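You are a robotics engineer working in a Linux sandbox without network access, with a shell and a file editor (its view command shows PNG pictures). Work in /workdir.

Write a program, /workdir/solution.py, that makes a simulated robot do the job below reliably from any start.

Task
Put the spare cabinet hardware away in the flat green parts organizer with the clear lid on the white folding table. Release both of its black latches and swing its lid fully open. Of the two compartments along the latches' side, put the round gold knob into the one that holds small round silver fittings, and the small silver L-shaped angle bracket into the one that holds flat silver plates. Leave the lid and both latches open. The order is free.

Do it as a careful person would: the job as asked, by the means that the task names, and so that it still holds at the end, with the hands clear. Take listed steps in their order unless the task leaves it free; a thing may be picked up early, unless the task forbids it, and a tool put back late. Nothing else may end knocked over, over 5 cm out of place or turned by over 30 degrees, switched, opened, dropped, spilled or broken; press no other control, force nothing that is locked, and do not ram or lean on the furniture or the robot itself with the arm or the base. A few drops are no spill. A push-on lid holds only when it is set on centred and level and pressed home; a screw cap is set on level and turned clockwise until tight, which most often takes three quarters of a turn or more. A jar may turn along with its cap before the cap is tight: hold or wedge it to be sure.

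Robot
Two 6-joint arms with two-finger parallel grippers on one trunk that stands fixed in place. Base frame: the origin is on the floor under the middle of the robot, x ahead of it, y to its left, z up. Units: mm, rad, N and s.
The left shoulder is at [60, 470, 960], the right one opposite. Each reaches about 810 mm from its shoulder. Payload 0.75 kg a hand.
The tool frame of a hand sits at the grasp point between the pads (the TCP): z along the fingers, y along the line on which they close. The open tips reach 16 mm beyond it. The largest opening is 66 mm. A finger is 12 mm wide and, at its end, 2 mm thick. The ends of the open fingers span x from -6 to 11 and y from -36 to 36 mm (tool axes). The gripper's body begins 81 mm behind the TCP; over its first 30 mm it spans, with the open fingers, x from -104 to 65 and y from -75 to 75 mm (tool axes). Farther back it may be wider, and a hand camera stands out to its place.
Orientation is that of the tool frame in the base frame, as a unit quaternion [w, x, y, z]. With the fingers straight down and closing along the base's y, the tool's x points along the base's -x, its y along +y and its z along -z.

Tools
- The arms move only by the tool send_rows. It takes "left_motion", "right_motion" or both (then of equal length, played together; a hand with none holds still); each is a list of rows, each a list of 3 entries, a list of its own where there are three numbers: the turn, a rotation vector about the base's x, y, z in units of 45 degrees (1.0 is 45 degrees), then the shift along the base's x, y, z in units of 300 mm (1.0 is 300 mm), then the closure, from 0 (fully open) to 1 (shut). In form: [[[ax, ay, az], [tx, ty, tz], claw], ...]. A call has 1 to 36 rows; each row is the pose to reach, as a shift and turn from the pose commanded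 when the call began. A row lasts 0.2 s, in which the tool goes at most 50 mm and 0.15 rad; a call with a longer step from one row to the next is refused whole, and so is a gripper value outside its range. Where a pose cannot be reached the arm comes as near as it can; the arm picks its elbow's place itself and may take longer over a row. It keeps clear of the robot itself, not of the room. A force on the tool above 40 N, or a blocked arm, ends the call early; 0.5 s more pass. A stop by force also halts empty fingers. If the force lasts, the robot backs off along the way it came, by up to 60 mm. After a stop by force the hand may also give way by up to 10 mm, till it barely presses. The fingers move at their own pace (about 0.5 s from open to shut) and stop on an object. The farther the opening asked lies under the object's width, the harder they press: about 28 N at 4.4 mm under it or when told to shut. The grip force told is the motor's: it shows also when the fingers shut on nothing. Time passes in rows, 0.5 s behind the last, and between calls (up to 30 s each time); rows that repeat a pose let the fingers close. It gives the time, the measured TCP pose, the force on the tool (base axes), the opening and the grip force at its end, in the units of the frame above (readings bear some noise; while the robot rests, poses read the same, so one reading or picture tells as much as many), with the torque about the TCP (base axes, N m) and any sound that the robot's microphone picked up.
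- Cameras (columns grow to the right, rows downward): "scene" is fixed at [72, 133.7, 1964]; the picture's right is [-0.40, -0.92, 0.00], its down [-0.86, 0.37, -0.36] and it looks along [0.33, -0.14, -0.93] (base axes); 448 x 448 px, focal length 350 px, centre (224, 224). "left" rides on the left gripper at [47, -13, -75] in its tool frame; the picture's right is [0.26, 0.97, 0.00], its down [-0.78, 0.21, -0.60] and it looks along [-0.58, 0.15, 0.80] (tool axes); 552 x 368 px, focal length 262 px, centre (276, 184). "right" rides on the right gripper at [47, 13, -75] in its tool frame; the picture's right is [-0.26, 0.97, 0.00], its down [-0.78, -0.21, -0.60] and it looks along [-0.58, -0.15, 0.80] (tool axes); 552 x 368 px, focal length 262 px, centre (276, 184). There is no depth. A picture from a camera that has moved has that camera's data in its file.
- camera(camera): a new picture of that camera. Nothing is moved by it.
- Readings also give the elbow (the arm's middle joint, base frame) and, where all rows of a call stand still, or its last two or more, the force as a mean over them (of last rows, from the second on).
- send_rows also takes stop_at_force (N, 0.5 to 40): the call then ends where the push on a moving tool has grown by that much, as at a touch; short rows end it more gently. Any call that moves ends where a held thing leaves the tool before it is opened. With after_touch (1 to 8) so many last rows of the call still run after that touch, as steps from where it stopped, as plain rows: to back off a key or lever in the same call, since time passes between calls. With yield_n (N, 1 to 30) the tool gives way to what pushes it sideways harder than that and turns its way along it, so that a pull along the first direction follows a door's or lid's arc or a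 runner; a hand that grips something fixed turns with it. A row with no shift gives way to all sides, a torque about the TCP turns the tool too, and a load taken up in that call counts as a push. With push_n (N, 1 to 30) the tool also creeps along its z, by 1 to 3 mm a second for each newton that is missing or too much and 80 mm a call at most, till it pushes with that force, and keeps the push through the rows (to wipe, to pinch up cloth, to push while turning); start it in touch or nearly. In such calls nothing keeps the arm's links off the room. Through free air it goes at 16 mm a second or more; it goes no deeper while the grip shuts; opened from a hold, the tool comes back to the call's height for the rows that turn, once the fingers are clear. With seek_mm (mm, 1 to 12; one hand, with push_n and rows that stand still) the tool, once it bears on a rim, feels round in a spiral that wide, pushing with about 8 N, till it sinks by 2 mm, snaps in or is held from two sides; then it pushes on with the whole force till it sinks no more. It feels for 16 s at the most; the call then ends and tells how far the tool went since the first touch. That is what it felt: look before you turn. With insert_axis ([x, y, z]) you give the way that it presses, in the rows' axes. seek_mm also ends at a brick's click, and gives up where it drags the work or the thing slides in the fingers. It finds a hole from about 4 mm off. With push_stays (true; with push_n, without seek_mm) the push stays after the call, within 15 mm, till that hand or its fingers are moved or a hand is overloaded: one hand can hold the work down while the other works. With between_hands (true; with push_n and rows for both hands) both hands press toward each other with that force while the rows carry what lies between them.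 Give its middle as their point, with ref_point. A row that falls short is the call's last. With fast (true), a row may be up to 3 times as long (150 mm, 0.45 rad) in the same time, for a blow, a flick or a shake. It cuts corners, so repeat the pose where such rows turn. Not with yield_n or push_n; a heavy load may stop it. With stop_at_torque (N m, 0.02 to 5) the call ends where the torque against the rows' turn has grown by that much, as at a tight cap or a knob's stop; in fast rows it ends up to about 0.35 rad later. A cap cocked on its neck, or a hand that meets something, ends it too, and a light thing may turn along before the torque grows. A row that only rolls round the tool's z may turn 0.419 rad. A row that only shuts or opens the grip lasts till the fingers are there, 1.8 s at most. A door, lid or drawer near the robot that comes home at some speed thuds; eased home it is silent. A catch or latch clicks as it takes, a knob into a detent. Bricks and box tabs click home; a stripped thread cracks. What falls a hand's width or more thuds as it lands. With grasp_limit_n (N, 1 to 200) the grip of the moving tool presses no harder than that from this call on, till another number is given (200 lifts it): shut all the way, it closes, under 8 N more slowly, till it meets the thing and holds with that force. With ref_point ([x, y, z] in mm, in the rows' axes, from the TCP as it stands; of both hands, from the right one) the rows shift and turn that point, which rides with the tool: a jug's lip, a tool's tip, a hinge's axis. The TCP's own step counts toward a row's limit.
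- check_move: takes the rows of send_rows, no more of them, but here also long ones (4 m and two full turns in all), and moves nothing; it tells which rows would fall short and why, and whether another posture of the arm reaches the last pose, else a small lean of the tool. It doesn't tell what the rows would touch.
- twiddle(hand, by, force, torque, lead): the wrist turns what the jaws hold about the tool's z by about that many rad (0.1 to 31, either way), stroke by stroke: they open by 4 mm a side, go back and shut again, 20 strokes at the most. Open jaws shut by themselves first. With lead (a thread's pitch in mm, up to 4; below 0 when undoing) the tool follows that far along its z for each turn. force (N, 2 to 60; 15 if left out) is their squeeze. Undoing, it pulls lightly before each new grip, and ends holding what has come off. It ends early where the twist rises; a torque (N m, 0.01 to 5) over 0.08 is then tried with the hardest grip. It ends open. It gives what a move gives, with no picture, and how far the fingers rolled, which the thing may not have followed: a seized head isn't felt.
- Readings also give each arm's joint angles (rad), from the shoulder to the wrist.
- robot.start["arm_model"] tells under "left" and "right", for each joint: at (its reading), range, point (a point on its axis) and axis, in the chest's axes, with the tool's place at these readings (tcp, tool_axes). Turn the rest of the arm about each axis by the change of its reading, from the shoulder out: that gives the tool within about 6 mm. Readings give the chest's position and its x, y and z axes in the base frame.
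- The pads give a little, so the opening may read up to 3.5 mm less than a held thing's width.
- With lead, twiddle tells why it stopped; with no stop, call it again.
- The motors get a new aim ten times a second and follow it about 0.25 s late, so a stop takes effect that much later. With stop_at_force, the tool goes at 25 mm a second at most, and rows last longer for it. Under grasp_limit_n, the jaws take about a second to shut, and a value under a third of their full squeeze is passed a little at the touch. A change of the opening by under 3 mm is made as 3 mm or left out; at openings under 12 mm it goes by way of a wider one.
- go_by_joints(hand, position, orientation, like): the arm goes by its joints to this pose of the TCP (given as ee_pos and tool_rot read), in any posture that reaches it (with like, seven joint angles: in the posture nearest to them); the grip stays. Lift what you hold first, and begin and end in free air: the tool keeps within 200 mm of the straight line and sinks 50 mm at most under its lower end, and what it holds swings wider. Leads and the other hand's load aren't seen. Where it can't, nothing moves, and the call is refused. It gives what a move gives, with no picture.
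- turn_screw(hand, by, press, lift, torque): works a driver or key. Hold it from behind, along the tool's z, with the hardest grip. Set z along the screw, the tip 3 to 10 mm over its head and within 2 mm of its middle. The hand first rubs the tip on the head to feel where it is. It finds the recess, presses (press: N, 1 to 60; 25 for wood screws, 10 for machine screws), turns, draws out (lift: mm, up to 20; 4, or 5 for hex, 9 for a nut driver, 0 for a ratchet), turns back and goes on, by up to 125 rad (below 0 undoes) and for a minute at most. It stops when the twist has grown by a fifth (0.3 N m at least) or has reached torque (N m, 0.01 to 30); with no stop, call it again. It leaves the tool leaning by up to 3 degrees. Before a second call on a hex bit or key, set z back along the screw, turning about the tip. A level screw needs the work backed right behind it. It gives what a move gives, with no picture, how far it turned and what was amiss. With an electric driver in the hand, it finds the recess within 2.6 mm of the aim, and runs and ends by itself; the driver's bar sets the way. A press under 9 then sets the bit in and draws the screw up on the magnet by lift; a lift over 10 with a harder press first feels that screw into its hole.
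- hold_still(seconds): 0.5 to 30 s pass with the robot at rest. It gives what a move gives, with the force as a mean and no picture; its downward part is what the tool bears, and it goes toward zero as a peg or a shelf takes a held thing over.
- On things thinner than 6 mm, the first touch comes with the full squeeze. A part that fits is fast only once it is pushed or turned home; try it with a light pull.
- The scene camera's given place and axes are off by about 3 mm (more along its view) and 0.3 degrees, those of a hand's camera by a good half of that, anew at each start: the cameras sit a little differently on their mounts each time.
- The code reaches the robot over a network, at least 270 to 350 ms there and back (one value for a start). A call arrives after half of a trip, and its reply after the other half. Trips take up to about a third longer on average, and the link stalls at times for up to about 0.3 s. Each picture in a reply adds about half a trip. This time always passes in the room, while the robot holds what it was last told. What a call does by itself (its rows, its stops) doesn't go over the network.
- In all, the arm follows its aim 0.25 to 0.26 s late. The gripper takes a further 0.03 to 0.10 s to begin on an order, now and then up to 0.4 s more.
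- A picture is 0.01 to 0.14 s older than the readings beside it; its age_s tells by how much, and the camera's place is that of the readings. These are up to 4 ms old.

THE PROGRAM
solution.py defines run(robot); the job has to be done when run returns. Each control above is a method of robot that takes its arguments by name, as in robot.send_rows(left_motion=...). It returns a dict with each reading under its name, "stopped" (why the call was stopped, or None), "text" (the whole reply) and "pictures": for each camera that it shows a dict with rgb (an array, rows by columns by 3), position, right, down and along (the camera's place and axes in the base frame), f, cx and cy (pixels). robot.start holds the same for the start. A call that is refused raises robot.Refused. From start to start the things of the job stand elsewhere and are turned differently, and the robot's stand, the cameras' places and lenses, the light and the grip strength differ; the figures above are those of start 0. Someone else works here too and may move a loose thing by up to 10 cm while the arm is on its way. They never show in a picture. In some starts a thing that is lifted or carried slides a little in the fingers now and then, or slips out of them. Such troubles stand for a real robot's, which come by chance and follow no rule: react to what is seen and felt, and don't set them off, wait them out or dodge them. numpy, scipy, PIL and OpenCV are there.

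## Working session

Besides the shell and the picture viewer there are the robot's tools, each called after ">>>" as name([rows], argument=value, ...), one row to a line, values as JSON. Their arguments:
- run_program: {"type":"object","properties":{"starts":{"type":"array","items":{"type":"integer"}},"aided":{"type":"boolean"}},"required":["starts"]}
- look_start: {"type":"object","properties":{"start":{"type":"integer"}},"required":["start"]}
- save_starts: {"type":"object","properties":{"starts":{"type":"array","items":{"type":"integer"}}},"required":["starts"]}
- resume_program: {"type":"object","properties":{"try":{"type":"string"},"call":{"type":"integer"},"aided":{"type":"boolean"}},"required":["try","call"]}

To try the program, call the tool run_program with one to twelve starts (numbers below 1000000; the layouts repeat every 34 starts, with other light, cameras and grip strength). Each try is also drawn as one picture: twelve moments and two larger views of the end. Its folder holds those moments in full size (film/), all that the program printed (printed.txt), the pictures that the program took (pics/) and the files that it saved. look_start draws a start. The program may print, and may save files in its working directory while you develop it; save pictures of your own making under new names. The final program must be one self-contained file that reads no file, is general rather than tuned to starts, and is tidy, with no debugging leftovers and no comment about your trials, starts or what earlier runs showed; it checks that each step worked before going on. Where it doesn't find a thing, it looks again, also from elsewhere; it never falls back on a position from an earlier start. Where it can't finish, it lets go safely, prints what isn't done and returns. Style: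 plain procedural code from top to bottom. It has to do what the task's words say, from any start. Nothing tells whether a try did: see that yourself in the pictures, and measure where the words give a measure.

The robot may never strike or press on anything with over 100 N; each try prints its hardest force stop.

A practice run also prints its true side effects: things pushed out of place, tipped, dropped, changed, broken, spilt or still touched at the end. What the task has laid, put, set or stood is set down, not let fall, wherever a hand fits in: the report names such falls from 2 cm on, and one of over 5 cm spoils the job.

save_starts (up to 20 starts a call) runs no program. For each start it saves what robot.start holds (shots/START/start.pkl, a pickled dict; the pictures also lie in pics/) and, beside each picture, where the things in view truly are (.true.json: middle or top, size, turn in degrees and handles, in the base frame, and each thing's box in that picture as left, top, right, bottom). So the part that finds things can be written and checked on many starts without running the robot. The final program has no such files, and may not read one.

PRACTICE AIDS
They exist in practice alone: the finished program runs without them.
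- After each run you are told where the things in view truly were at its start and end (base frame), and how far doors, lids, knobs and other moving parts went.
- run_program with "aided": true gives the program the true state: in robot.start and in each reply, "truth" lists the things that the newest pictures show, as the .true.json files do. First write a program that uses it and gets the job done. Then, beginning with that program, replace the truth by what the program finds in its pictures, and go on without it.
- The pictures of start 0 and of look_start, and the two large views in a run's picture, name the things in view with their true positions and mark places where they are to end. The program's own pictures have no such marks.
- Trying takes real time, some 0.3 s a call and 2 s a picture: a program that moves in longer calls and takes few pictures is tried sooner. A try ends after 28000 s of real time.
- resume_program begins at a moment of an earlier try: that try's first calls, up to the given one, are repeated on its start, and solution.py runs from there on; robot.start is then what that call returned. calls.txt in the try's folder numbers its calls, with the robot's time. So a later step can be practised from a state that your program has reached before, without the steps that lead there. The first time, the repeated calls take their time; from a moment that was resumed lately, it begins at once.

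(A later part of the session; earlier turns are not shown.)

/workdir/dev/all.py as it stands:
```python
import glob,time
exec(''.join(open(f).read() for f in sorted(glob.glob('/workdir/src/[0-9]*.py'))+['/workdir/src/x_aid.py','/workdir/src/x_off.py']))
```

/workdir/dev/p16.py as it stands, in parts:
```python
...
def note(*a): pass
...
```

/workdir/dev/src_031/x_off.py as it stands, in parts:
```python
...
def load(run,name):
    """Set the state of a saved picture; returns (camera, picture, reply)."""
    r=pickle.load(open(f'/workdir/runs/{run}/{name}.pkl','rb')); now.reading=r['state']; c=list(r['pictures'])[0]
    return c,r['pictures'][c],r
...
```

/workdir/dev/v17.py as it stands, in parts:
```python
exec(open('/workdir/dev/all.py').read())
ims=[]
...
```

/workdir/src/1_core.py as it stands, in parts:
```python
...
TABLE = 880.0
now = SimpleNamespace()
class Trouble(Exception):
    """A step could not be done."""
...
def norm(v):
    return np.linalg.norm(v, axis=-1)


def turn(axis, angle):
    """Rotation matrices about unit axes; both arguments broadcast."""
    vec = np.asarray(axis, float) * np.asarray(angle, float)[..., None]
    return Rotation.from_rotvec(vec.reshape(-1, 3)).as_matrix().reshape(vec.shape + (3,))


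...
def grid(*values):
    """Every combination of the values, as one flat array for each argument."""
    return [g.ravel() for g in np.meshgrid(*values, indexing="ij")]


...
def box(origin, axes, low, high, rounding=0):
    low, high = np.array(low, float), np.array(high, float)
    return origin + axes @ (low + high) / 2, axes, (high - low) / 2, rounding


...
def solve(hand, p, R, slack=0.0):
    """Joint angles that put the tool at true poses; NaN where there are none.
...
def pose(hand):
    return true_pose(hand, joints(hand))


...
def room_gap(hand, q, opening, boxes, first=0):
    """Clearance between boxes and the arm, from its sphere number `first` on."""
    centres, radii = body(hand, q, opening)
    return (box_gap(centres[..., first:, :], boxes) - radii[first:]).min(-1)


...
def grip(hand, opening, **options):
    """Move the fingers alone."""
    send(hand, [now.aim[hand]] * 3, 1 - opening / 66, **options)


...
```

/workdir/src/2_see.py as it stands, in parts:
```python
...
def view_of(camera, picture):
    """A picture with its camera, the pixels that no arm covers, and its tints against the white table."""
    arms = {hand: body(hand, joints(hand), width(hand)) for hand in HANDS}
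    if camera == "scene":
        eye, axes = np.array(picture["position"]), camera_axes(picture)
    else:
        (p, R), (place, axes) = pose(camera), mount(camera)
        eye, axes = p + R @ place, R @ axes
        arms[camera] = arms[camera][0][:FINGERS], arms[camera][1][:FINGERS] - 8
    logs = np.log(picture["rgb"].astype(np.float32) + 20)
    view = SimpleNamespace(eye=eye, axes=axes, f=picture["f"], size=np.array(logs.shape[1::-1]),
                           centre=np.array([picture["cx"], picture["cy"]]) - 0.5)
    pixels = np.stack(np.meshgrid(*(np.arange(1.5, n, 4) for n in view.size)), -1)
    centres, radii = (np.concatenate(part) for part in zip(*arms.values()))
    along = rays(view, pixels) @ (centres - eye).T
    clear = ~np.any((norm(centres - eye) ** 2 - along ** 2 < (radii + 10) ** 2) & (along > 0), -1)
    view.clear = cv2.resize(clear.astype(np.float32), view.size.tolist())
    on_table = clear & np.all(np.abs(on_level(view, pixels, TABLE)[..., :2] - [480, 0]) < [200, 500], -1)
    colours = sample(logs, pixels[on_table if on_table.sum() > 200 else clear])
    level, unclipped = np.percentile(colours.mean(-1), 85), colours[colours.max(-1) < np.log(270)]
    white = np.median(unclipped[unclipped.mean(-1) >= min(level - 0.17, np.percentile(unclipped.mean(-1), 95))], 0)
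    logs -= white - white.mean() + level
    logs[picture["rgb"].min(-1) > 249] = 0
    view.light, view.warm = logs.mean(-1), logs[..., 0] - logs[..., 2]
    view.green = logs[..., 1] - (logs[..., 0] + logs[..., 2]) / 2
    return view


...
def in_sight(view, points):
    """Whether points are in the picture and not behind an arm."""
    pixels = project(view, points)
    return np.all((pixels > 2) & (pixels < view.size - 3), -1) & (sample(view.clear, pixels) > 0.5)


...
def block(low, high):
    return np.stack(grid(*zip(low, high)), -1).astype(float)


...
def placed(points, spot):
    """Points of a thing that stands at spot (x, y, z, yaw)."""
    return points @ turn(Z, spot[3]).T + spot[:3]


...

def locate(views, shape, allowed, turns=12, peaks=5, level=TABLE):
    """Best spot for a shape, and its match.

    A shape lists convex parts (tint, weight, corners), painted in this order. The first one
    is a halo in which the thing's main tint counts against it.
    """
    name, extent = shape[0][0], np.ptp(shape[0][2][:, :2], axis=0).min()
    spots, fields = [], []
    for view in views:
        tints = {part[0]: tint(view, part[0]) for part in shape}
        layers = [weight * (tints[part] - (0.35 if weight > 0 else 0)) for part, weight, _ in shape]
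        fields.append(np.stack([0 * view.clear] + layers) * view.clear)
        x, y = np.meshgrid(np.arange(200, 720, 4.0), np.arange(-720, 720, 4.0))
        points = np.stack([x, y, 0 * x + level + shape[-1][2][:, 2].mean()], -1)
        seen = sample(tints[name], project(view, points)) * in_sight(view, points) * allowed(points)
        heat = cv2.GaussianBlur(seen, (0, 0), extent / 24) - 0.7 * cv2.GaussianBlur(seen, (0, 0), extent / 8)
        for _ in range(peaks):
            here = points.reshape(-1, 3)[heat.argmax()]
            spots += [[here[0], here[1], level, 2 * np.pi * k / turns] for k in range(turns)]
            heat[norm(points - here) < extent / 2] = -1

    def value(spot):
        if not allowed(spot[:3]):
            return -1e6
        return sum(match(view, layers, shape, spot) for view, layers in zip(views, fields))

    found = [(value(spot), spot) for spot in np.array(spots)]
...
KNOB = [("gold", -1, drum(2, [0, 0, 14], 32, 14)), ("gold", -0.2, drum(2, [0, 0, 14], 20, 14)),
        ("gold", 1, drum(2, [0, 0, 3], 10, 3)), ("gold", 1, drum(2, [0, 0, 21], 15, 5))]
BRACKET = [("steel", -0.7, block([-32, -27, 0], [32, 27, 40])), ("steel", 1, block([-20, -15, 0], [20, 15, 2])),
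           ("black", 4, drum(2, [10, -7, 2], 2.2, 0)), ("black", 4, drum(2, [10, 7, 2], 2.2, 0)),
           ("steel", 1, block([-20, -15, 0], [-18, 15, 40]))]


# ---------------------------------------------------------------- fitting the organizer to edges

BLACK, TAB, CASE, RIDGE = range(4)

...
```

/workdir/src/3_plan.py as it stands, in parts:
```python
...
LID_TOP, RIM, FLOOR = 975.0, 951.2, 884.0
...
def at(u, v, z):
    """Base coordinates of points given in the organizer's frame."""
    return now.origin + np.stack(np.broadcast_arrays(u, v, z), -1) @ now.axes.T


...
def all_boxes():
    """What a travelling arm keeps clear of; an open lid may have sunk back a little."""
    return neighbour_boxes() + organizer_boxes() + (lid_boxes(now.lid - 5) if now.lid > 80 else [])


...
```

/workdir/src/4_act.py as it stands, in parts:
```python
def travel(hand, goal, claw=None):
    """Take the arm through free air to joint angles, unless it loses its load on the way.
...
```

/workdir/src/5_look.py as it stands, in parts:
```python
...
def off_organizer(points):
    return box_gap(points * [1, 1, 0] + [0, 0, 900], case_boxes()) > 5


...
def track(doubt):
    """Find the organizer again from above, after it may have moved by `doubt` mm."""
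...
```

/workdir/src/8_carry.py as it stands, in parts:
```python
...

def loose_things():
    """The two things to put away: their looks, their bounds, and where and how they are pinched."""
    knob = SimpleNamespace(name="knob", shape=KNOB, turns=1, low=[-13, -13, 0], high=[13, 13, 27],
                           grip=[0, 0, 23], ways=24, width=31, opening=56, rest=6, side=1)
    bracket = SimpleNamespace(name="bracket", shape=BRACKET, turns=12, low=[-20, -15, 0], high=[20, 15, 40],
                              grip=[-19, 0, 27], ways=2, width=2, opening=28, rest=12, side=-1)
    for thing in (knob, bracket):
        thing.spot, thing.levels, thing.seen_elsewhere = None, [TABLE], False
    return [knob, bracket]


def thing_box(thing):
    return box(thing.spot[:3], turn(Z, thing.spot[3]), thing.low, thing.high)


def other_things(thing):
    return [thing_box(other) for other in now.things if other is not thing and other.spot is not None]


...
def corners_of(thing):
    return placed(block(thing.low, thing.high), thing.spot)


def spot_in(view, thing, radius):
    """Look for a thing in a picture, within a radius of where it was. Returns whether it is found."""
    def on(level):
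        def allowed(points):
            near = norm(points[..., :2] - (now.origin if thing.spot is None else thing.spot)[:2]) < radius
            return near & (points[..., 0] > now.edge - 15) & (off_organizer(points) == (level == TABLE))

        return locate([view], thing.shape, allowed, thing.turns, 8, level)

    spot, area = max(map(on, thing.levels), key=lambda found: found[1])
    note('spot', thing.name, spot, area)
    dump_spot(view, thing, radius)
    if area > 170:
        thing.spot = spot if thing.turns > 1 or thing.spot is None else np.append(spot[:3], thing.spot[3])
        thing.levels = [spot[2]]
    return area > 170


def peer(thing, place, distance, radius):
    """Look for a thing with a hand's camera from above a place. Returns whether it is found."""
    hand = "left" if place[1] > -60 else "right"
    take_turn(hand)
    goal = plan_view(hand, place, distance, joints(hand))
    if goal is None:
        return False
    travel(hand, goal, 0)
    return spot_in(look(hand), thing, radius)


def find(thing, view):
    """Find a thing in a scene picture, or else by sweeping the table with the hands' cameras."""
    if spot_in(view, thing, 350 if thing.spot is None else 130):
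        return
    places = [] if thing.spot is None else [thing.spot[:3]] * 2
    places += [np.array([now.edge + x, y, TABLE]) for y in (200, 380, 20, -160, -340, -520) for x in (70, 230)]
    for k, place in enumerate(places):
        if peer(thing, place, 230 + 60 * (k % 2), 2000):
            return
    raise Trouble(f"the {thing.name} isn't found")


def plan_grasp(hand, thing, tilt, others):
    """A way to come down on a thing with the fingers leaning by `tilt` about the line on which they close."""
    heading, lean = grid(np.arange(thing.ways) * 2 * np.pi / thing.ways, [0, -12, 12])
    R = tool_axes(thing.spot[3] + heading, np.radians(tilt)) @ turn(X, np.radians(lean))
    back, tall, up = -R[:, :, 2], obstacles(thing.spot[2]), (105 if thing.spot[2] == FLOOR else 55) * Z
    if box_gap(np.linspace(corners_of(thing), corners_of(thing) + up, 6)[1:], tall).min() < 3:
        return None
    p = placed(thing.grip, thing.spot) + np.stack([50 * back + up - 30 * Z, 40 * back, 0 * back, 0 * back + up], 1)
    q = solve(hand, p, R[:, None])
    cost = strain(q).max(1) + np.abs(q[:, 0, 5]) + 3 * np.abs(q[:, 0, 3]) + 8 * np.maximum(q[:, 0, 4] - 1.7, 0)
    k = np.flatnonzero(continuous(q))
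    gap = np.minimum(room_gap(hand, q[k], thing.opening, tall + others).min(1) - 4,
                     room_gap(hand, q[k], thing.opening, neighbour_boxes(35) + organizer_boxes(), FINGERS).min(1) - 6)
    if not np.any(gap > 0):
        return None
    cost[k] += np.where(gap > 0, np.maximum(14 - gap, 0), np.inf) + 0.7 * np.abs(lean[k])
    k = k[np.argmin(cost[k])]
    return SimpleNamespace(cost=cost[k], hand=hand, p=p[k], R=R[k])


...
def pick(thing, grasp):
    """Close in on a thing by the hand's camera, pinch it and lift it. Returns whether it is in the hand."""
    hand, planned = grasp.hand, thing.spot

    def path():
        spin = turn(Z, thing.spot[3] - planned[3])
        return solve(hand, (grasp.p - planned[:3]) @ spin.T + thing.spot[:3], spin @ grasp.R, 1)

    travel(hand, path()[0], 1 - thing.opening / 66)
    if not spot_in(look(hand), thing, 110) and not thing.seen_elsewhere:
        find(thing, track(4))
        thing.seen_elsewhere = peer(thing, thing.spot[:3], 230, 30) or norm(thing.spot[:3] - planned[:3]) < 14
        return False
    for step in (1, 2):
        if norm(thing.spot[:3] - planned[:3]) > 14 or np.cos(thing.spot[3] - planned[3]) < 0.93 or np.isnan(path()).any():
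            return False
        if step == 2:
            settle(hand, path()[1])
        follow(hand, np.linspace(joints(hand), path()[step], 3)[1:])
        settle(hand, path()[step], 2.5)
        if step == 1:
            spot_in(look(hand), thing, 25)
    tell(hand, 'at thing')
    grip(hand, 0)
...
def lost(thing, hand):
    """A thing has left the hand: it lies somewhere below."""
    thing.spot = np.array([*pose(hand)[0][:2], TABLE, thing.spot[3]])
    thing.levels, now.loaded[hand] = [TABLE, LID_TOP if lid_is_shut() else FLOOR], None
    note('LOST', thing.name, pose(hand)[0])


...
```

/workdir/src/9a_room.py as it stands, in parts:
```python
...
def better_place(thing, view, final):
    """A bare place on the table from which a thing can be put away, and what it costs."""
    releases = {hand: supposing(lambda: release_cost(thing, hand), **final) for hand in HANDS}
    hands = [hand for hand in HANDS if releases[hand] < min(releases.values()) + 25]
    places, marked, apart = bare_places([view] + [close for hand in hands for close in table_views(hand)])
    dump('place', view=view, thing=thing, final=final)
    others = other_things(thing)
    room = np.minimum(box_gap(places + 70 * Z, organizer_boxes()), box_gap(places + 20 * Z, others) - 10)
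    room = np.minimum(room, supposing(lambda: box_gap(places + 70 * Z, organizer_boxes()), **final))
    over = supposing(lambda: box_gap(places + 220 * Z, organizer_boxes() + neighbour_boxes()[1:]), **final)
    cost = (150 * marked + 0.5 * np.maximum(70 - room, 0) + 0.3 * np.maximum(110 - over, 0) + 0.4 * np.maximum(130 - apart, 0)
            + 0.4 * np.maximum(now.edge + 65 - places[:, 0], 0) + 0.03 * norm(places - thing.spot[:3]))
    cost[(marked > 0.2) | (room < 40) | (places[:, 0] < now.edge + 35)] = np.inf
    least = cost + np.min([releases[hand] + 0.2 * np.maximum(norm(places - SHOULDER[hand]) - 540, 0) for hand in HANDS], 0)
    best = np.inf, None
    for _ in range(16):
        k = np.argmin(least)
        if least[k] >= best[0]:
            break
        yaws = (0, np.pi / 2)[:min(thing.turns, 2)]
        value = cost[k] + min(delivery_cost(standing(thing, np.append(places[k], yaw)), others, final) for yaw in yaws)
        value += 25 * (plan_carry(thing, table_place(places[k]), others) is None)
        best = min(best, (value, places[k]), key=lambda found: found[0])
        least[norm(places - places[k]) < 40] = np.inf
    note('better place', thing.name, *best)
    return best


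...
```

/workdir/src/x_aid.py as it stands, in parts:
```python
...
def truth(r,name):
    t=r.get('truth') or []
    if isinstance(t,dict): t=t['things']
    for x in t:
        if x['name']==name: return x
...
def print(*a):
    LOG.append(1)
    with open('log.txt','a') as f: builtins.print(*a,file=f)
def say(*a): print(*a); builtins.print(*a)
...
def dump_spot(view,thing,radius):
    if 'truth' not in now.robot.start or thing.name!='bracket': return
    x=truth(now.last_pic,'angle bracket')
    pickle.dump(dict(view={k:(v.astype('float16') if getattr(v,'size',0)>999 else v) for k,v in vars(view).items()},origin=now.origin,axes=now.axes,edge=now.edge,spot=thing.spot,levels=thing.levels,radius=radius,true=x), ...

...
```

View /workdir/dev/m.png

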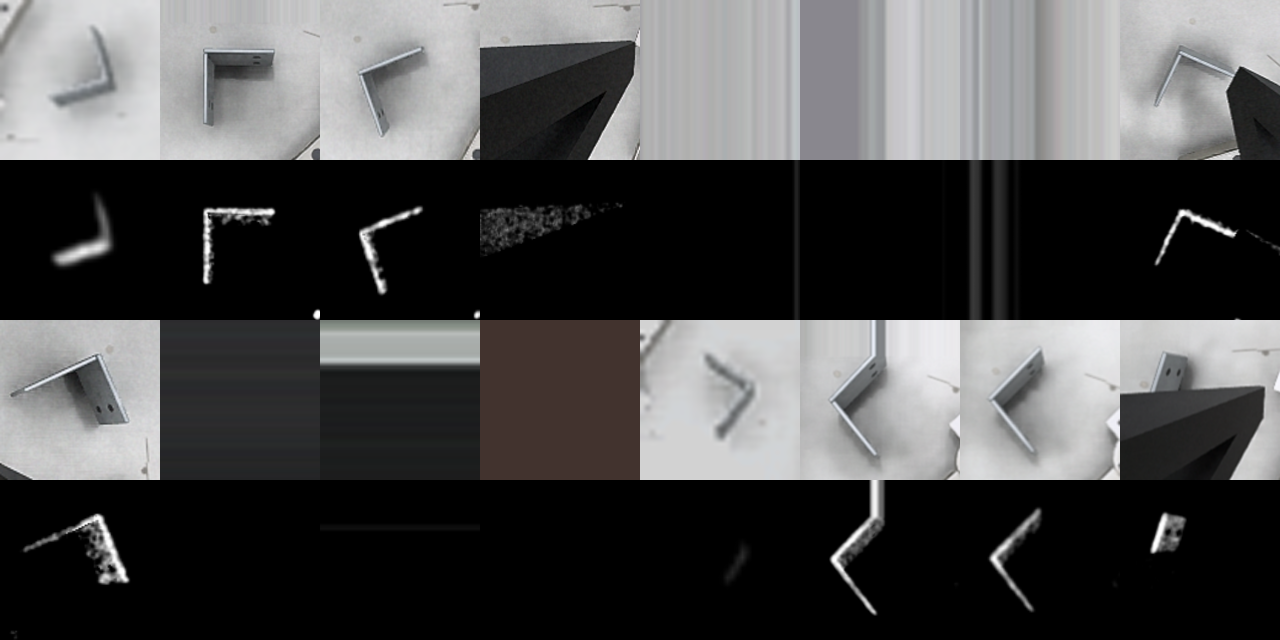

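```bash
cd /workdir; python - <<'E'
s=open('src/2_see.py').read()
s=s.replace('''           ("steel", 1, block([-20, -15, 0], [-18, 15, 40]))]
''','''           ("steel", 1, block([-20, -15, 0], [-18, 15, 40]))]
TIPPED_BRACKET = [("steel", -0.7, block([-14, -36, 0], [50, 28, 30])),
                  ("steel", 0.3, block([-2, -25, 0], [2, 16, 30])), ("steel", 0.3, block([-2, -26, 0], [39, -22, 30])),
                  ("steel", 2.5, block([-1.5, -25.5, 28], [39, -22.5, 30])), ("steel", 2.5, block([-1.5, -25, 28], [1.5, 16, 30]))]
''')
open('src/2_see.py','w').write(s)
E
cat > dev/v18.py <<'E'
exec(open('/workdir/dev/all.py').read())
import sys
n=0
for f in sorted(glob.glob('/workdir/runs/040*/spot*.pkl'))+sorted(glob.glob('/workdir/runs/039*/spot*.pkl'))[::4]:
    d=pickle.load(open(f,'rb')); t=d['true']
    if not t: continue
    v=SimpleNamespace(**{k:(x.astype('float32') if getattr(x,'size',0)>999 else x) for k,x in d['view'].items()})
    c=np.array(t['centre'])
    if not in_sight(v,c[None])[0]: continue
    if not t['tilt'] and '040' in f and (n:=n+1)%4: continue
    now.origin,now.axes,now.edge=d['origin'],d['axes'],d['edge']
    level=TABLE if c[2]<902 else FLOOR
    al=lambda p:(norm(p[...,:2]-c[:2])<130)&(p[...,0]>now.edge-15)&(off_organizer(p)==(level==TABLE))
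    a=locate([v],BRACKET,al,12,8,level); b=locate([v],TIPPED_BRACKET,al,24,8,level)
    print(f[14:-4].replace('_start','/').replace('spot',''),'S' if v.size[0]==448 else 'h',t['tilt'],int(level),'up %.0f e%.0f'%(a[1],norm(a[0][:2]-c[:2])),'side %.0f e%.0f'%(b[1],norm(placed(np.array([19,-5,0]),b[0])[:2]-c[:2])),'%.0f'%((np.degrees(b[0][3])-t['yaw']+45)%90-45) if t['tilt'] else '',end=' | ')
E
OMP_NUM_THREADS=1 python dev/v18.py
```

```text
040/20/026 S 0 880 up 483 e10 side 185 e10  | 040/20/038 h 0 880 up 633 e5 side 0 e90  | 040/20/049 h 0 880 up 528 e4 side 66 e16  | 040/20/066 S 90 880 up -246 e7 side 114 e7 1 | 040/20/067 h 90 880 up -157 e10 side 30 e30 -1 | 040/20/068 h 90 880 up -1 e128 side 235 e8 -2 | 040/20/073 h 90 880 up 0 e115 side 0 e113 -45 | 040/20/074 h 90 880 up -178 e10 side 223 e9 -2 | 040/25/006 S 0 880 up 345 e5 side 281 e15  | 040/25/035 S 0 880 up 430 e7 side 447 e16  | 040/25/047 h 0 880 up 745 e4 side 0 e95  | 040/25/059 S 0 880 up 416 e6 side 397 e17  | 040/25/069 S 0 880 up 396 e7 side 415 e15  | 040/25/079 S 90 880 up -528 e24 side -404 e36 3 | 040/25/080 h 90 880 up 0 e57 side 161 e34 1 | 040/25/081 h 90 880 up 0 e71 side 0 e74 -29 | 040/25/086 h 90 880 up 0 e85 side 0 e79 3 | 040/25/087 h 90 880 up 0 e76 side 246 e8 -1 | 039/13/008 S 0 880 up 490 e7 side 223 e16  | 039/13/135 h 0 880 up 500 e4 side 0 e106  | 039/23/055 S 0 880 up 609 e4 side 207 e14  | 039/23/128 h 9 884 up 399 e5 side 81 e21 13 | 039/24/036 h 0 880 up 859 e7 side 0 e125  | 039/25/056 S 0 880 up 376 e5 side 311 e15  | 039/25/092 h 7 884 up 80 e24 side 0 e69 -7 | 039/27/029 h 0 880 up 579 e4 side 68 e9  | 039/27/148 h 0 880 up 920 e2 side 351 e9  | 039/28/028 h 0 880 up 643 e2 side 327 e7  | 039/28/115 h 0 880 up 498 e9 side -0 e103  | 039/28/155 h 0 880 up 510 e5 side 264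 e14  | 039/29/128 S 0 880 up 619 e4 side 67 e99  | 039/37/008 S 0 880 up 298 e12 side 143 e22  | 039/37/127 h 0 880 up 579 e5 side 0 e72  | 
```

```bash
cd /workdir; python - <<'E'
s=open('src/2_see.py').read()
s=s.replace("def locate(views, shape, allowed, turns=12, peaks=5, level=TABLE):","def locate(views, shape, allowed, turns=12, peaks=5, level=TABLE, scatter=0):")
s=s.replace('''    is a halo in which the thing's main tint counts against it.
''','''    is a halo in which the thing's main tint counts against it. The search starts
    at the tint's peaks, scattered round them for a thin shape.
''')
s=s.replace("    spots, fields = [], []\n","    spots, fields = [], []\n    starts = np.random.default_rng(0).uniform(-scatter, scatter, (turns, 2))\n")
s=s.replace("spots += [[here[0], here[1], level, 2 * np.pi * k / turns] for k in range(turns)]","spots += [[*(here[:2] + starts[k]), level, 2 * np.pi * k / turns] for k in range(turns)]")
s=s.replace('("steel", 2.5, block([-1.5, -25.5','("steel", 4, block([-1.5, -25.5').replace('("steel", 2.5, block([-1.5, -25, 28]','("steel", 4, block([-1.5, -25, 28]')
open('src/2_see.py','w').write(s)
s=open('dev/v18.py').read()
s=s.replace("TIPPED_BRACKET,al,24,8,level)","TIPPED_BRACKET,al,600,8,level,22)").replace("if not t['tilt'] and '040' in f and (n:=n+1)%4: continue","if t['tilt']<45: continue")
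open('dev/v18.py','w').write(s)
E
time OMP_NUM_THREADS=1 python dev/v18.py
```

```text
040/20/066 S 90 880 up -246 e7 side 229 e7 -2 | 040/20/067 h 90 880 up -157 e10 side 0 e65 2 | 040/20/068 h 90 880 up -1 e128 side 394 e8 -2 | 040/20/073 h 90 880 up 0 e115 side 283 e6 1 | 040/20/074 h 90 880 up -178 e10 side 387 e10 -2 | 040/25/079 S 90 880 up -528 e24 side -544 e13 -15 | 040/25/080 h 90 880 up 0 e57 side 431 e5 -3 | 040/25/081 h 90 880 up 0 e71 side 217 e4 -2 | 040/25/086 h 90 880 up 0 e85 side 368 e6 -0 | 040/25/087 h 90 880 up 0 e76 side 0 e89 26 | 
real	0m16.136s
user	0m15.795s
sys	0m0.226s
```

```bash
cd /workdir; python - <<'E'
s=open('src/8_carry.py').read()
old=s[s.index("def loose_things"):s.index("def other_things")]
new='''def loose_things():
    """The two things to put away, how they are pinched, and the ways in which they may lie."""
    knob = SimpleNamespace(name="knob", ways=24, width=31, opening=56, rest=6, side=1, lies=[
        SimpleNamespace(shape=KNOB, turns=1, scatter=0, low=[-13, -13, 0], high=[13, 13, 27], grip=[0, 0, 23])])
    bracket = SimpleNamespace(name="bracket", ways=2, width=2, opening=28, rest=12, side=-1, lies=[
        SimpleNamespace(shape=BRACKET, turns=12, scatter=0, low=[-20, -15, 0], high=[20, 15, 40], grip=[-19, 0, 27]),
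        SimpleNamespace(shape=TIPPED, turns=600, scatter=22, low=[-20, -20, 0], high=[20, 20, 30], grip=[-19, 7, 24])])
    for thing in (knob, bracket):
        thing.spot, thing.lie, thing.levels, thing.seen_elsewhere = None, thing.lies[0], [TABLE], False
    return [knob, bracket]


def thing_box(thing):
    return box(thing.spot[:3], turn(Z, thing.spot[3]), thing.lie.low, thing.lie.high)


'''
s=s.replace(old,new)
s=s.replace("block(thing.low, thing.high)","block(thing.lie.low, thing.lie.high)").replace("thing.grip,","thing.lie.grip,")
old=s[s.index("def spot_in"):s.index("def peer")]
new='''def spot_in(view, thing, radius):
    """Look for a thing in a picture, within a radius of where it was. Returns whether it is found.

    Only a close view tells whether it has tipped over.
    """
    centre = now.origin if thing.spot is None else thing.spot[:3]

    def search(lie, level):
        def allowed(points):
            near = norm(points[..., :2] - centre[:2]) < radius
            return near & (points[..., 0] > now.edge - 15) & (off_organizer(points) == (level == TABLE))

        return locate([view], lie.shape, allowed, lie.turns, 8, level, lie.scatter)

    for lie in thing.lies if view.close else [thing.lie]:
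        spot, area = max((search(lie, level) for level in thing.levels), key=lambda found: found[1])
        note('spot', thing.name, spot, area, 'tipped' * bool(lie.scatter))
        dump_spot(view, thing, radius)
        if area > 170:
            thing.spot = spot if lie.turns > 1 or thing.spot is None else np.append(spot[:3], thing.spot[3])
            thing.lie, thing.levels = lie, [spot[2]]
            return True
    return False


'''
s=s.replace(old,new)
old=s[s.index("def find(thing"):s.index("def plan_grasp")]
new='''def find(thing, view):
    """Find a thing in a scene picture, or else by sweeping the table round its place with the hands' cameras."""
    if spot_in(view, thing, 350 if thing.spot is None else 130):
        return
    centre = now.origin + TABLE * Z if thing.spot is None else thing.spot[:3]
    places = np.stack(grid([now.edge + 70, now.edge + 230], centre[1] + np.arange(-320, 321, 160), [TABLE]), -1)
    places = sorted(places, key=lambda place: norm(place - centre))
    for k, place in enumerate(places if thing.spot is None else [centre] * 2 + places):
        if peer(thing, place, 230 + 60 * (k % 2), 400):
            return
    raise Trouble(f"the {thing.name} isn't found")


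'''
s=s.replace(old,new)
s=s.replace("    hand, planned = grasp.hand, thing.spot\n","    hand, planned, lie = grasp.hand, thing.spot, thing.lie\n")
s=s.replace('''        if norm(thing.spot[:3] - planned[:3]) > 14 or np.cos(thing.spot[3] - planned[3]) < 0.93 or np.isnan(path()).any():
''','''        shifted = norm(thing.spot[:3] - planned[:3]) > 14 or np.cos(thing.spot[3] - planned[3]) < 0.93
        if shifted or thing.lie is not lie or np.isnan(path()).any():
''')
open('src/8_carry.py','w').write(s)
s=open('src/2_see.py').read()
old=s[s.index("TIPPED_BRACKET = "):s.index("\n\n# ---------------------------------------------------------------- fitting")]
new='''TIPPED = [("steel", -0.7, block([-33, -31, 0], [31, 33, 30])),
          ("steel", 0.3, block([-21, -20, 0], [-17, 20, 30])), ("steel", 0.3, block([-20, -21, 0], [20, -17, 30])),
          ("steel", 4, block([-20, -20.5, 28], [20, -17.5, 30])), ("steel", 4, block([-20.5, -20, 28], [-17.5, 20, 30]))]
'''
s=s.replace(old,new)
s=s.replace('''    view = SimpleNamespace(eye=eye, axes=axes, f=picture["f"], size=np.array(logs.shape[1::-1]),
                           centre=np.array([picture["cx"], picture["cy"]]) - 0.5)''','''    view = SimpleNamespace(eye=eye, axes=axes, f=picture["f"], size=np.array(logs.shape[1::-1]),
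                           centre=np.array([picture["cx"], picture["cy"]]) - 0.5, close=camera != "scene")''')
open('src/2_see.py','w').write(s)
s=open('src/9a_room.py').read()
s=s.replace("min(thing.turns, 2)","min(thing.lie.turns, 2)")
open('src/9a_room.py','w').write(s)
s=open('dev/v18.py').read()
s=s.replace("TIPPED_BRACKET,al,600,8,level,22)","TIPPED,al,600,8,level,22)").replace("np.array([19,-5,0])","np.array([0,0,0])")
open('dev/v18.py','w').write(s)
E
grep -n "thing\.\(turns\|shape\|low\|high\|grip\)" src/*.py; OMP_NUM_THREADS=1 python dev/v18.py
cat > dev/e26.py <<'E'
_put=put
DROPS={}
def put(thing, release):
    key=int(round(now.home[0][1]/25))%3
    if not DROPS:
        DROPS.update([dict(knob=[(74,-57,0)],bracket=[(74,57,0)]),dict(knob=[(-70,-50,0)],bracket=[(None,None,70)]),dict(knob=[(None,None,60),(0,-57,0)],bracket=[(-70,50,0)])][key]); say('key',key)
    if release.spot[2]==FLOOR and DROPS[thing.name]:
        u,v,a=DROPS[thing.name].pop(0); hand=release.hand; R=pose(hand)[1]
        p=pose(hand)[0]*[1,1,0]+990*Z if u is None else at(u,v,1005)
        for hd in np.arange(0,6.3,.3):
            R2=turn(turn(Z,hd)@X,np.radians(a))@R if a else turn(Z,hd)@R; q=solve(hand,p,R2)
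            if np.isfinite(q).all() and room_gap(hand,q,30,all_boxes())>10 and (not a or abs((R2.T@Z)[0])>.8): break
        else: say('no drop pose'); return _put(thing,release)
        travel(hand,q); grip(hand,50); lost(thing,hand)
        v=track(4); x=truth(now.last_pic,'angle bracket' if thing.name=='bracket' else 'brass cabinet knob')
        say('drop',thing.name,x and ((np.array(x['centre'])-now.origin)@now.axes,x['tilt']))
        find(thing,v); say(' found',(thing.spot[:3]-now.origin)@now.axes)
        return False
    return _put(thing,release)
E
cat dev/e22.py >> dev/e26.py; ./mk e26; python - <<'E'
for s,y in ((20,-164),(25,-119),(17,-77),(15,-102),(23,-138),(29,-33),(21,-83),(14,-43)): print(s,int(round(y/25))%3,y/25)
E
```

```text
040/20/066 S 90 880 up -246 e7 side 224 e7 -0 | 040/20/067 h 90 880 up -157 e10 side 464 e8 -1 | 040/20/068 h 90 880 up -1 e128 side 409 e8 -1 | 040/20/073 h 90 880 up 0 e115 side 3 e102 -3 | 040/20/074 h 90 880 up -178 e10 side 403 e9 -2 | 040/25/079 S 90 880 up -528 e24 side -549 e5 -13 | 040/25/080 h 90 880 up 0 e57 side 293 e34 -0 | 040/25/081 h 90 880 up 0 e71 side 0 e64 5 | 040/25/086 h 90 880 up 0 e85 side 371 e6 0 | 040/25/087 h 90 880 up 0 e76 side 459 e9 -3 | 20 2 -6.56
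25 1 -4.76
17 0 -3.08
15 2 -4.08
23 0 -5.52
29 2 -1.32
21 0 -3.32
14 1 -1.72
```

```bash
cd /workdir; for cfg in "1200,8,level,28" "2000,5,level,28"; do sed -E "s/TIPPED,al,[0-9]+,[0-9]+,level,[0-9]+/TIPPED,al,$cfg/" dev/v18.py > dev/v19.py; ( time OMP_NUM_THREADS=1 python dev/v19.py ) 2>&1 | grep -v "^user\|^sys\|^$"; done
```

```text
040/20/066 S 90 880 up -246 e7 side 221 e7 -0 | 040/20/067 h 90 880 up -157 e10 side 90 e30 1 | 040/20/068 h 90 880 up -1 e128 side 399 e7 0 | 040/20/073 h 90 880 up 0 e115 side 72 e15 3 | 040/20/074 h 90 880 up -178 e10 side 404 e10 -1 | 040/25/079 S 90 880 up -528 e24 side -551 e36 -4 | 040/25/080 h 90 880 up 0 e57 side 435 e5 -0 | 040/25/081 h 90 880 up 0 e71 side 247 e3 -1 | 040/25/086 h 90 880 up 0 e85 side 374 e7 -0 | 040/25/087 h 90 880 up 0 e76 side 465 e9 -2 | 
real	0m22.358s
040/20/066 S 90 880 up -246 e7 side 229 e7 -3 | 040/20/067 h 90 880 up -157 e10 side 84 e30 -0 | 040/20/068 h 90 880 up -1 e128 side 400 e7 -2 | 040/20/073 h 90 880 up 0 e115 side 294 e6 -2 | 040/20/074 h 90 880 up -178 e10 side 404 e10 -1 | 040/25/079 S 90 880 up -528 e24 side -557 e33 -7 | 040/25/080 h 90 880 up 0 e57 side 437 e5 -2 | 040/25/081 h 90 880 up 0 e71 side 238 e4 -1 | 040/25/086 h 90 880 up 0 e85 side 124 e7 0 | 040/25/087 h 90 880 up 0 e76 side 467 e9 -1 | 
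real	0m28.869s
```

```bash
cd /workdir; sed -i 's/turns=600, scatter=22/turns=1200, scatter=28/' src/8_carry.py; ./mk e26
```

```text
(no output)
```

>>> run_program(starts=[20,25,17,14], aided=true)

```text
start 20: the program ran to its end; ended at 429 s after 219 calls; force stops 0; side effects: knob brass was dropped, not set down; brass cabinet knob was let fall 8 cm into its place; picture: runs/041_start20/film.png
truly, at the start (base frame, mm): organizer left latch middle [245.0, -102.0, 957.0], turned to 0.0 degrees (shut 0.0, open 60.0); organizer right latch middle [248.0, -232.0, 957.0], turned to 0.0 degrees (shut 0.0, open 60.0); organizer lid middle [404.0, -164.0, 970.0], turned to -0.0 degrees (shut 0.0, open 105.0); brass cabinet knob middle [401.0, 67.0, 893.0], turned 91.0 degrees; organizer's front right compartment top [331.0, -222.0, 884.0], turned -87.0 degrees; angle bracket middle [307.0, 60.0, 900.0], turned 80.0 degrees; organizer's front left compartment top [329.0, -108.0, 884.0], turned -87.0 degrees; impact driver middle [380.0, -450.0, 1018.0], turned 10.0 degrees; impact driver chuck middle [459.0, -436.0, 1071.0], turned to 0.0 degrees (shut 0.0, open 360.0); impact driver battery middle [385.0, -449.0, 908.0], turned 10.0 degrees; plinth clip pack middle [400.0, 440.0, 896.0], turned 0.0 degrees; green parts cup middle [320.0, 310.0, 935.0], turned -90.0 degrees; impact driver battery release catch middle [444.0, -439.0, 908.0], turned to -0.0 degrees (shut 0.0, open 14.0); lid middle [550.0, -640.0, 1120.0], turned -90.0 degrees; cam fitting middle [305.0, 325.0, 890.0], turned -95.0 degrees; cam fitting middle [335.0, 325.0, 890.0], turned -93.0 degrees
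truly, at the end (base frame, mm): organizer left latch middle [219.0, -157.0, 941.0], turned to 60.0 degrees (shut 0.0, open 60.0); organizer right latch middle [240.0, -286.0, 941.0], turned to 60.0 degrees (shut 0.0, open 60.0); organizer lid middle [627.0, -159.0, 1106.0], turned to 104.5 degrees (shut 0.0, open 105.0); brass cabinet knob middle [375.0, -113.0, 898.0], turned 176.0 degrees; organizer's front right compartment top [348.0, -261.0, 884.0], turned -79.0 degrees; angle bracket middle [330.0, -149.0, 906.0], turned 5.0 degrees; organizer's front left compartment top [331.0, -148.0, 884.0], turned -79.0 degrees; impact driver middle [380.0, -450.0, 1018.0], turned 10.0 degrees; impact driver chuck middle [459.0, -436.0, 1071.0], turned to 0.0 degrees (shut 0.0, open 360.0); twist drill bit middle [300.0, -620.0, 884.0], turned -90.0 degrees; lid middle [550.0, -640.0, 1120.0], turned -90.0 degrees; impact driver battery middle [385.0, -449.0, 908.0], turned 10.0 degrees; impact driver battery release catch middle [444.0, -439.0, 908.0], turned to -0.0 degrees (shut 0.0, open 14.0); water bottle middle [550.0, -640.0, 1001.0], turned -90.0 degrees; green parts cup middle [320.0, 310.0, 935.0], turned -90.0 degrees; cam fitting middle [305.0, 325.0, 890.0], turned -95.0 degrees
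truly, parts that move: organizer left latch turns from 0 (shut) to 60 (open) degrees: 0 at the start, 0 to 60 on the way, 60 at the end; organizer right latch turns from 0 (shut) to 60 (open) degrees: 0 at the start, 0 to 60 on the way, 60 at the end; organizer lid turns from 0 (shut) to 105 (open) degrees: -0 at the start, -0 to 104.5 on the way, 104.5 at the end; impact driver chuck turns from 0 (shut) to 360 (open) degrees: 0 at the start, 0 to 0 on the way, 0 at the end; impact driver battery release catch turns from 0 (shut) to 14 (open) degrees: -0 at the start, -0 to -0 on the way, -0 at the end; impact driver direction switch slides from 0 (shut) to 7 (open) mm: 0 at the start, 0 to 0 on the way, 0 at the end; impact driver trigger slides from 0 (shut) to 8 (open) mm: -0 at the start, -0 to -0 on the way, -0 at the end
key 2
no drop pose
drop knob (array([ -37.3, -202.2,  894. ]), 75)
 found [ -45.6 -202.1  880. ]
drop knob (array([ 33.3, -82.8, 898. ]), 85)
 found [ 27.  -85.1 884. ]
Setback: no hand can bring the knob to its compartment.
Setback: no hand can bring the knob to its compartment.
Setback: no hand can bring the knob to its compartment.
Setback: no hand can bring the knob to its compartment.
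Not done: the knob isn't put away.
cpu 86 t 426

start 25: the program ran to its end; ended at 555 s after 269 calls; force stops 4, the hardest at 51 N; side effects: knob brass was dropped, not set down; brass cabinet knob was let fall 7 cm into its place; picture: runs/041_start25/film.png
truly, at the start (base frame, mm): organizer left latch middle [233.0, -51.0, 957.0], turned to 0.0 degrees (shut 0.0, open 60.0); organizer right latch middle [231.0, -181.0, 957.0], turned to 0.0 degrees (shut 0.0, open 60.0); organizer lid middle [390.0, -119.0, 970.0], turned to -0.0 degrees (shut 0.0, open 105.0); brass cabinet knob middle [405.0, 52.0, 893.0], turned -142.0 degrees; angle bracket middle [312.0, 73.0, 900.0], turned 115.0 degrees; impact driver middle [380.0, -450.0, 1018.0], turned 10.0 degrees; impact driver chuck middle [459.0, -436.0, 1071.0], turned to 0.0 degrees (shut 0.0, open 360.0); impact driver battery middle [385.0, -449.0, 908.0], turned 10.0 degrees; plinth clip pack middle [400.0, 440.0, 896.0], turned 0.0 degrees; green parts cup middle [320.0, 310.0, 935.0], turned -90.0 degrees; lid middle [550.0, -640.0, 1120.0], turned -90.0 degrees; cam fitting middle [305.0, 325.0, 890.0], turned -95.0 degrees; cam fitting middle [335.0, 325.0, 890.0], turned -93.0 degrees; twist drill bit middle [300.0, -620.0, 884.0], turned -90.0 degrees; cam fitting middle [304.0, 296.0, 890.0], turned -88.0 degrees; cam fitting middle [336.0, 294.0, 890.0], turned -93.0 degrees
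truly, at the end (base frame, mm): organizer left latch middle [211.0, -53.0, 941.0], turned to 60.0 degrees (shut 0.0, open 60.0); organizer right latch middle [212.0, -183.0, 941.0], turned to 60.0 degrees (shut 0.0, open 60.0); organizer lid middle [615.0, -115.0, 1105.0], turned to 105.0 degrees (shut 0.0, open 105.0); organizer's front right compartment top [323.0, -174.0, 884.0], turned -88.0 degrees; angle bracket middle [319.0, -65.0, 906.0], turned 109.0 degrees; organizer's front left compartment top [322.0, -60.0, 884.0], turned -88.0 degrees; impact driver middle [380.0, -450.0, 1018.0], turned 10.0 degrees; impact driver chuck middle [459.0, -436.0, 1071.0], turned to 0.0 degrees (shut 0.0, open 360.0); twist drill bit middle [300.0, -620.0, 884.0], turned -90.0 degrees; lid middle [550.0, -640.0, 1120.0], turned -90.0 degrees; impact driver battery middle [385.0, -449.0, 908.0], turned 10.0 degrees; plinth clip pack middle [400.0, 440.0, 896.0], turned 0.0 degrees; green parts cup middle [320.0, 310.0, 935.0], turned -90.0 degrees; water bottle middle [550.0, -640.0, 1001.0], turned -90.0 degrees; cam fitting middle [305.0, 325.0, 890.0], turned -95.0 degrees; cam fitting middle [335.0, 325.0, 890.0], turned -93.0 degrees
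truly, parts that move: organizer left latch turns from 0 (shut) to 60 (open) degrees: 0 at the start, 0 to 60 on the way, 60 at the end; organizer right latch turns from 0 (shut) to 60 (open) degrees: 0 at the start, 0 to 60 on the way, 60 at the end; organizer lid turns from 0 (shut) to 105 (open) degrees: -0 at the start, -0 to 105 on the way, 105 at the end; impact driver chuck turns from 0 (shut) to 360 (open) degrees: 0 at the start, 0 to 0 on the way, 0 at the end; impact driver trigger slides from 0 (shut) to 8 (open) mm: -0 at the start, -0 to -0 on the way, -0 at the end; impact driver battery release catch turns from 0 (shut) to 14 (open) degrees: -0 at the start, -0 to -0 on the way, -0 at the end; open hinge carton front flap turns from 0 (shut) to 120 (open) degrees: 61.3 at the start, 61.3 to 61.3 on the way, 61.3 at the end; open hinge carton right flap turns from 0 (shut) to 120 (open) degrees: 92 at the start, 92 to 92 on the way, 92 at the end
key 1
drop bracket (array([  98.5, -186.4,  895. ]), 90)
 found [  99.4 -187.9  880. ]
drop knob (array([-18.6, -19.8, 898. ]), 75)
 found [-259.9  -69.4  880. ]
Setback: no hand can bring the knob to its compartment.
Setback: the left arm is stopped on its way.
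Setback: the knob isn't found.
Setback: the knob isn't found.
Not done: the knob isn't put away.
cpu 122 t 554

start 17: the program ran to its end; ended at 738 s after 394 calls; force stops 0; side effects: knob brass was dropped, not set down; brass cabinet knob was let fall 8 cm into its place; picture: runs/041_start17/film.png
truly, at the start (base frame, mm): organizer left latch middle [482.0, 93.0, 957.0], turned to 0.0 degrees (shut 0.0, open 60.0); organizer right latch middle [368.0, 31.0, 957.0], turned to 0.0 degrees (shut 0.0, open 60.0); organizer lid middle [501.0, -77.0, 970.0], turned to -0.0 degrees (shut 0.0, open 105.0); brass cabinet knob middle [498.0, 171.0, 893.0], turned -72.0 degrees; angle bracket middle [392.0, 160.0, 900.0], turned 31.0 degrees; organizer's front left compartment top [515.0, 16.0, 884.0], turned -149.0 degrees; impact driver middle [480.0, -350.0, 1018.0], turned 10.0 degrees; impact driver direction switch middle [491.0, -352.0, 1039.0], slid to 0.0 (shut 0.0, open 7.0); green parts cup middle [420.0, 410.0, 935.0], turned -90.0 degrees; twist drill bit middle [400.0, -520.0, 884.0], turned -90.0 degrees; impact driver chuck middle [559.0, -336.0, 1071.0], turned to 0.0 degrees (shut 0.0, open 360.0); cam fitting middle [435.0, 425.0, 890.0], turned -93.0 degrees; carpenter pencil middle [417.0, 330.0, 883.0], turned 0.0 degrees; impact driver battery middle [485.0, -349.0, 908.0], turned 10.0 degrees; plinth clip pack middle [500.0, 540.0, 896.0], turned 0.0 degrees; lid middle [650.0, -540.0, 1120.0], turned -90.0 degrees
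truly, at the end (base frame, mm): organizer left latch middle [397.0, 108.0, 941.0], turned to 60.0 degrees (shut 0.0, open 60.0); organizer right latch middle [313.0, 10.0, 941.0], turned to 60.0 degrees (shut 0.0, open 60.0); organizer lid middle [660.0, -202.0, 1106.0], turned to 104.3 degrees (shut 0.0, open 105.0); brass cabinet knob middle [541.0, 21.0, 900.0], turned 87.0 degrees; organizer's front right compartment top [403.0, -57.0, 884.0], turned -129.0 degrees; angle bracket middle [480.0, 21.0, 909.0], turned 18.0 degrees; organizer's front left compartment top [477.0, 30.0, 884.0], turned -129.0 degrees; twist drill bit middle [400.0, -520.0, 884.0], turned -90.0 degrees; green parts cup middle [420.0, 410.0, 935.0], turned -90.0 degrees; impact driver middle [480.0, -350.0, 1018.0], turned 10.0 degrees; plinth clip pack middle [500.0, 540.0, 896.0], turned 0.0 degrees; impact driver chuck middle [559.0, -336.0, 1071.0], turned to 0.0 degrees (shut 0.0, open 360.0); lid middle [650.0, -540.0, 1120.0], turned -90.0 degrees; carpenter pencil middle [418.0, 330.0, 883.0], turned 0.0 degrees; impact driver battery middle [485.0, -349.0, 908.0], turned 10.0 degrees
truly, parts that move: organizer left latch turns from 0 (shut) to 60 (open) degrees: 0 at the start, 0 to 60 on the way, 60 at the end; organizer right latch turns from 0 (shut) to 60 (open) degrees: 0 at the start, 0 to 60 on the way, 60 at the end; organizer lid turns from 0 (shut) to 105 (open) degrees: -0 at the start, -0 to 104.3 on the way, 104.3 at the end; impact driver direction switch slides from 0 (shut) to 7 (open) mm: 0 at the start, 0 to 0 on the way, 0 at the end; impact driver chuck turns from 0 (shut) to 360 (open) degrees: 0 at the start, 0 to 0 on the way, 0 at the end; open hinge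 carton front flap turns from 0 (shut) to 120 (open) degrees: 62 at the start, 61.2 to 62 on the way, 61.2 at the end; open hinge carton right flap turns from 0 (shut) to 120 (open) degrees: 92 at the start, 92 to 92 on the way, 92 at the end; impact driver trigger slides from 0 (shut) to 8 (open) mm: -0 at the start, -0 to -0 on the way, -0 at the end
key 0
drop knob (array([ 16.5, -94.6, 902. ]), 160)
 found [ 23.4 -88.9 884. ]
Setback: no hand can bring the knob to its compartment.
no drop pose
Setback: no hand can bring the knob to its compartment.
Setback: no hand can bring the knob to its compartment.
Setback: no hand can bring the knob to its compartment.
Not done: the knob isn't put away.
cpu 155 t 736

start 14: the program ran to its end; ended at 485 s after 269 calls; force stops 2, the hardest at 40 N; side effects: none; picture: runs/041_start14/film.png
truly, at the start (base frame, mm): organizer left latch middle [508.0, 108.0, 957.0], turned to 0.0 degrees (shut 0.0, open 60.0); organizer right latch middle [379.0, 120.0, 957.0], turned to 0.0 degrees (shut 0.0, open 60.0); organizer lid middle [429.0, -43.0, 970.0], turned to -0.0 degrees (shut 0.0, open 105.0); brass cabinet knob middle [394.0, 161.0, 893.0], turned -164.0 degrees; organizer's front right compartment top [379.0, 36.0, 884.0], turned 177.0 degrees; angle bracket middle [321.0, 160.0, 900.0], turned 175.0 degrees; organizer's front left compartment top [493.0, 26.0, 884.0], turned 177.0 degrees; impact driver middle [430.0, -350.0, 1018.0], turned 10.0 degrees; green parts cup middle [370.0, 410.0, 935.0], turned -90.0 degrees; impact driver chuck middle [509.0, -336.0, 1071.0], turned to 0.0 degrees (shut 0.0, open 360.0); cam fitting middle [355.0, 425.0, 890.0], turned -95.0 degrees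; twist drill bit middle [350.0, -520.0, 884.0], turned -90.0 degrees; cam fitting middle [354.0, 396.0, 890.0], turned -88.0 degrees; cam fitting middle [385.0, 425.0, 890.0], turned -93.0 degrees; cam fitting middle [386.0, 394.0, 890.0], turned -93.0 degrees; impact driver battery middle [435.0, -349.0, 908.0], turned 10.0 degrees
truly, at the end (base frame, mm): organizer left latch middle [464.0, 178.0, 941.0], turned to 60.0 degrees (shut 0.0, open 60.0); organizer right latch middle [336.0, 156.0, 941.0], turned to 60.0 degrees (shut 0.0, open 60.0); organizer lid middle [467.0, -231.0, 1105.0], turned to 105.0 degrees (shut 0.0, open 105.0); brass cabinet knob middle [362.0, 58.0, 897.0], turned -105.0 degrees; organizer's front right compartment top [362.0, 48.0, 884.0], turned -168.0 degrees; angle bracket middle [477.0, 67.0, 910.0], turned -142.0 degrees; organizer's front left compartment top [474.0, 66.0, 884.0], turned -168.0 degrees; impact driver middle [430.0, -350.0, 1018.0], turned 10.0 degrees; twist drill bit middle [350.0, -520.0, 884.0], turned -90.0 degrees; green parts cup middle [370.0, 410.0, 935.0], turned -90.0 degrees; plinth clip pack middle [450.0, 540.0, 896.0], turned 0.0 degrees; lid middle [600.0, -540.0, 1120.0], turned -90.0 degrees; impact driver chuck middle [509.0, -336.0, 1071.0], turned to 0.0 degrees (shut 0.0, open 360.0); carpenter pencil middle [367.0, 330.0, 883.0], turned 0.0 degrees; impact driver battery middle [435.0, -349.0, 908.0], turned 10.0 degrees; water bottle middle [600.0, -540.0, 1001.0], turned -90.0 degrees
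truly, parts that move: organizer left latch turns from 0 (shut) to 60 (open) degrees: 0 at the start, 0 to 60 on the way, 60 at the end; organizer right latch turns from 0 (shut) to 60 (open) degrees: 0 at the start, 0 to 60 on the way, 60 at the end; organizer lid turns from 0 (shut) to 105 (open) degrees: -0 at the start, -0 to 105 on the way, 105 at the end; impact driver chuck turns from 0 (shut) to 360 (open) degrees: 0 at the start, 0 to 0 on the way, 0 at the end; impact driver battery release catch turns from 0 (shut) to 14 (open) degrees: -0 at the start, -0 to -0 on the way, -0 at the end; open hinge carton front flap turns from 0 (shut) to 120 (open) degrees: 62 at the start, 61.1 to 62 on the way, 61.1 at the end; impact driver trigger slides from 0 (shut) to 8 (open) mm: -0 at the start, -0 to -0 on the way, -0 at the end; open hinge carton right flap turns from 0 (shut) to 120 (open) degrees: 92 at the start, 92 to 92.1 on the way, 92.1 at the end
key 1
no drop pose
no drop pose
cpu 118 t 480
```

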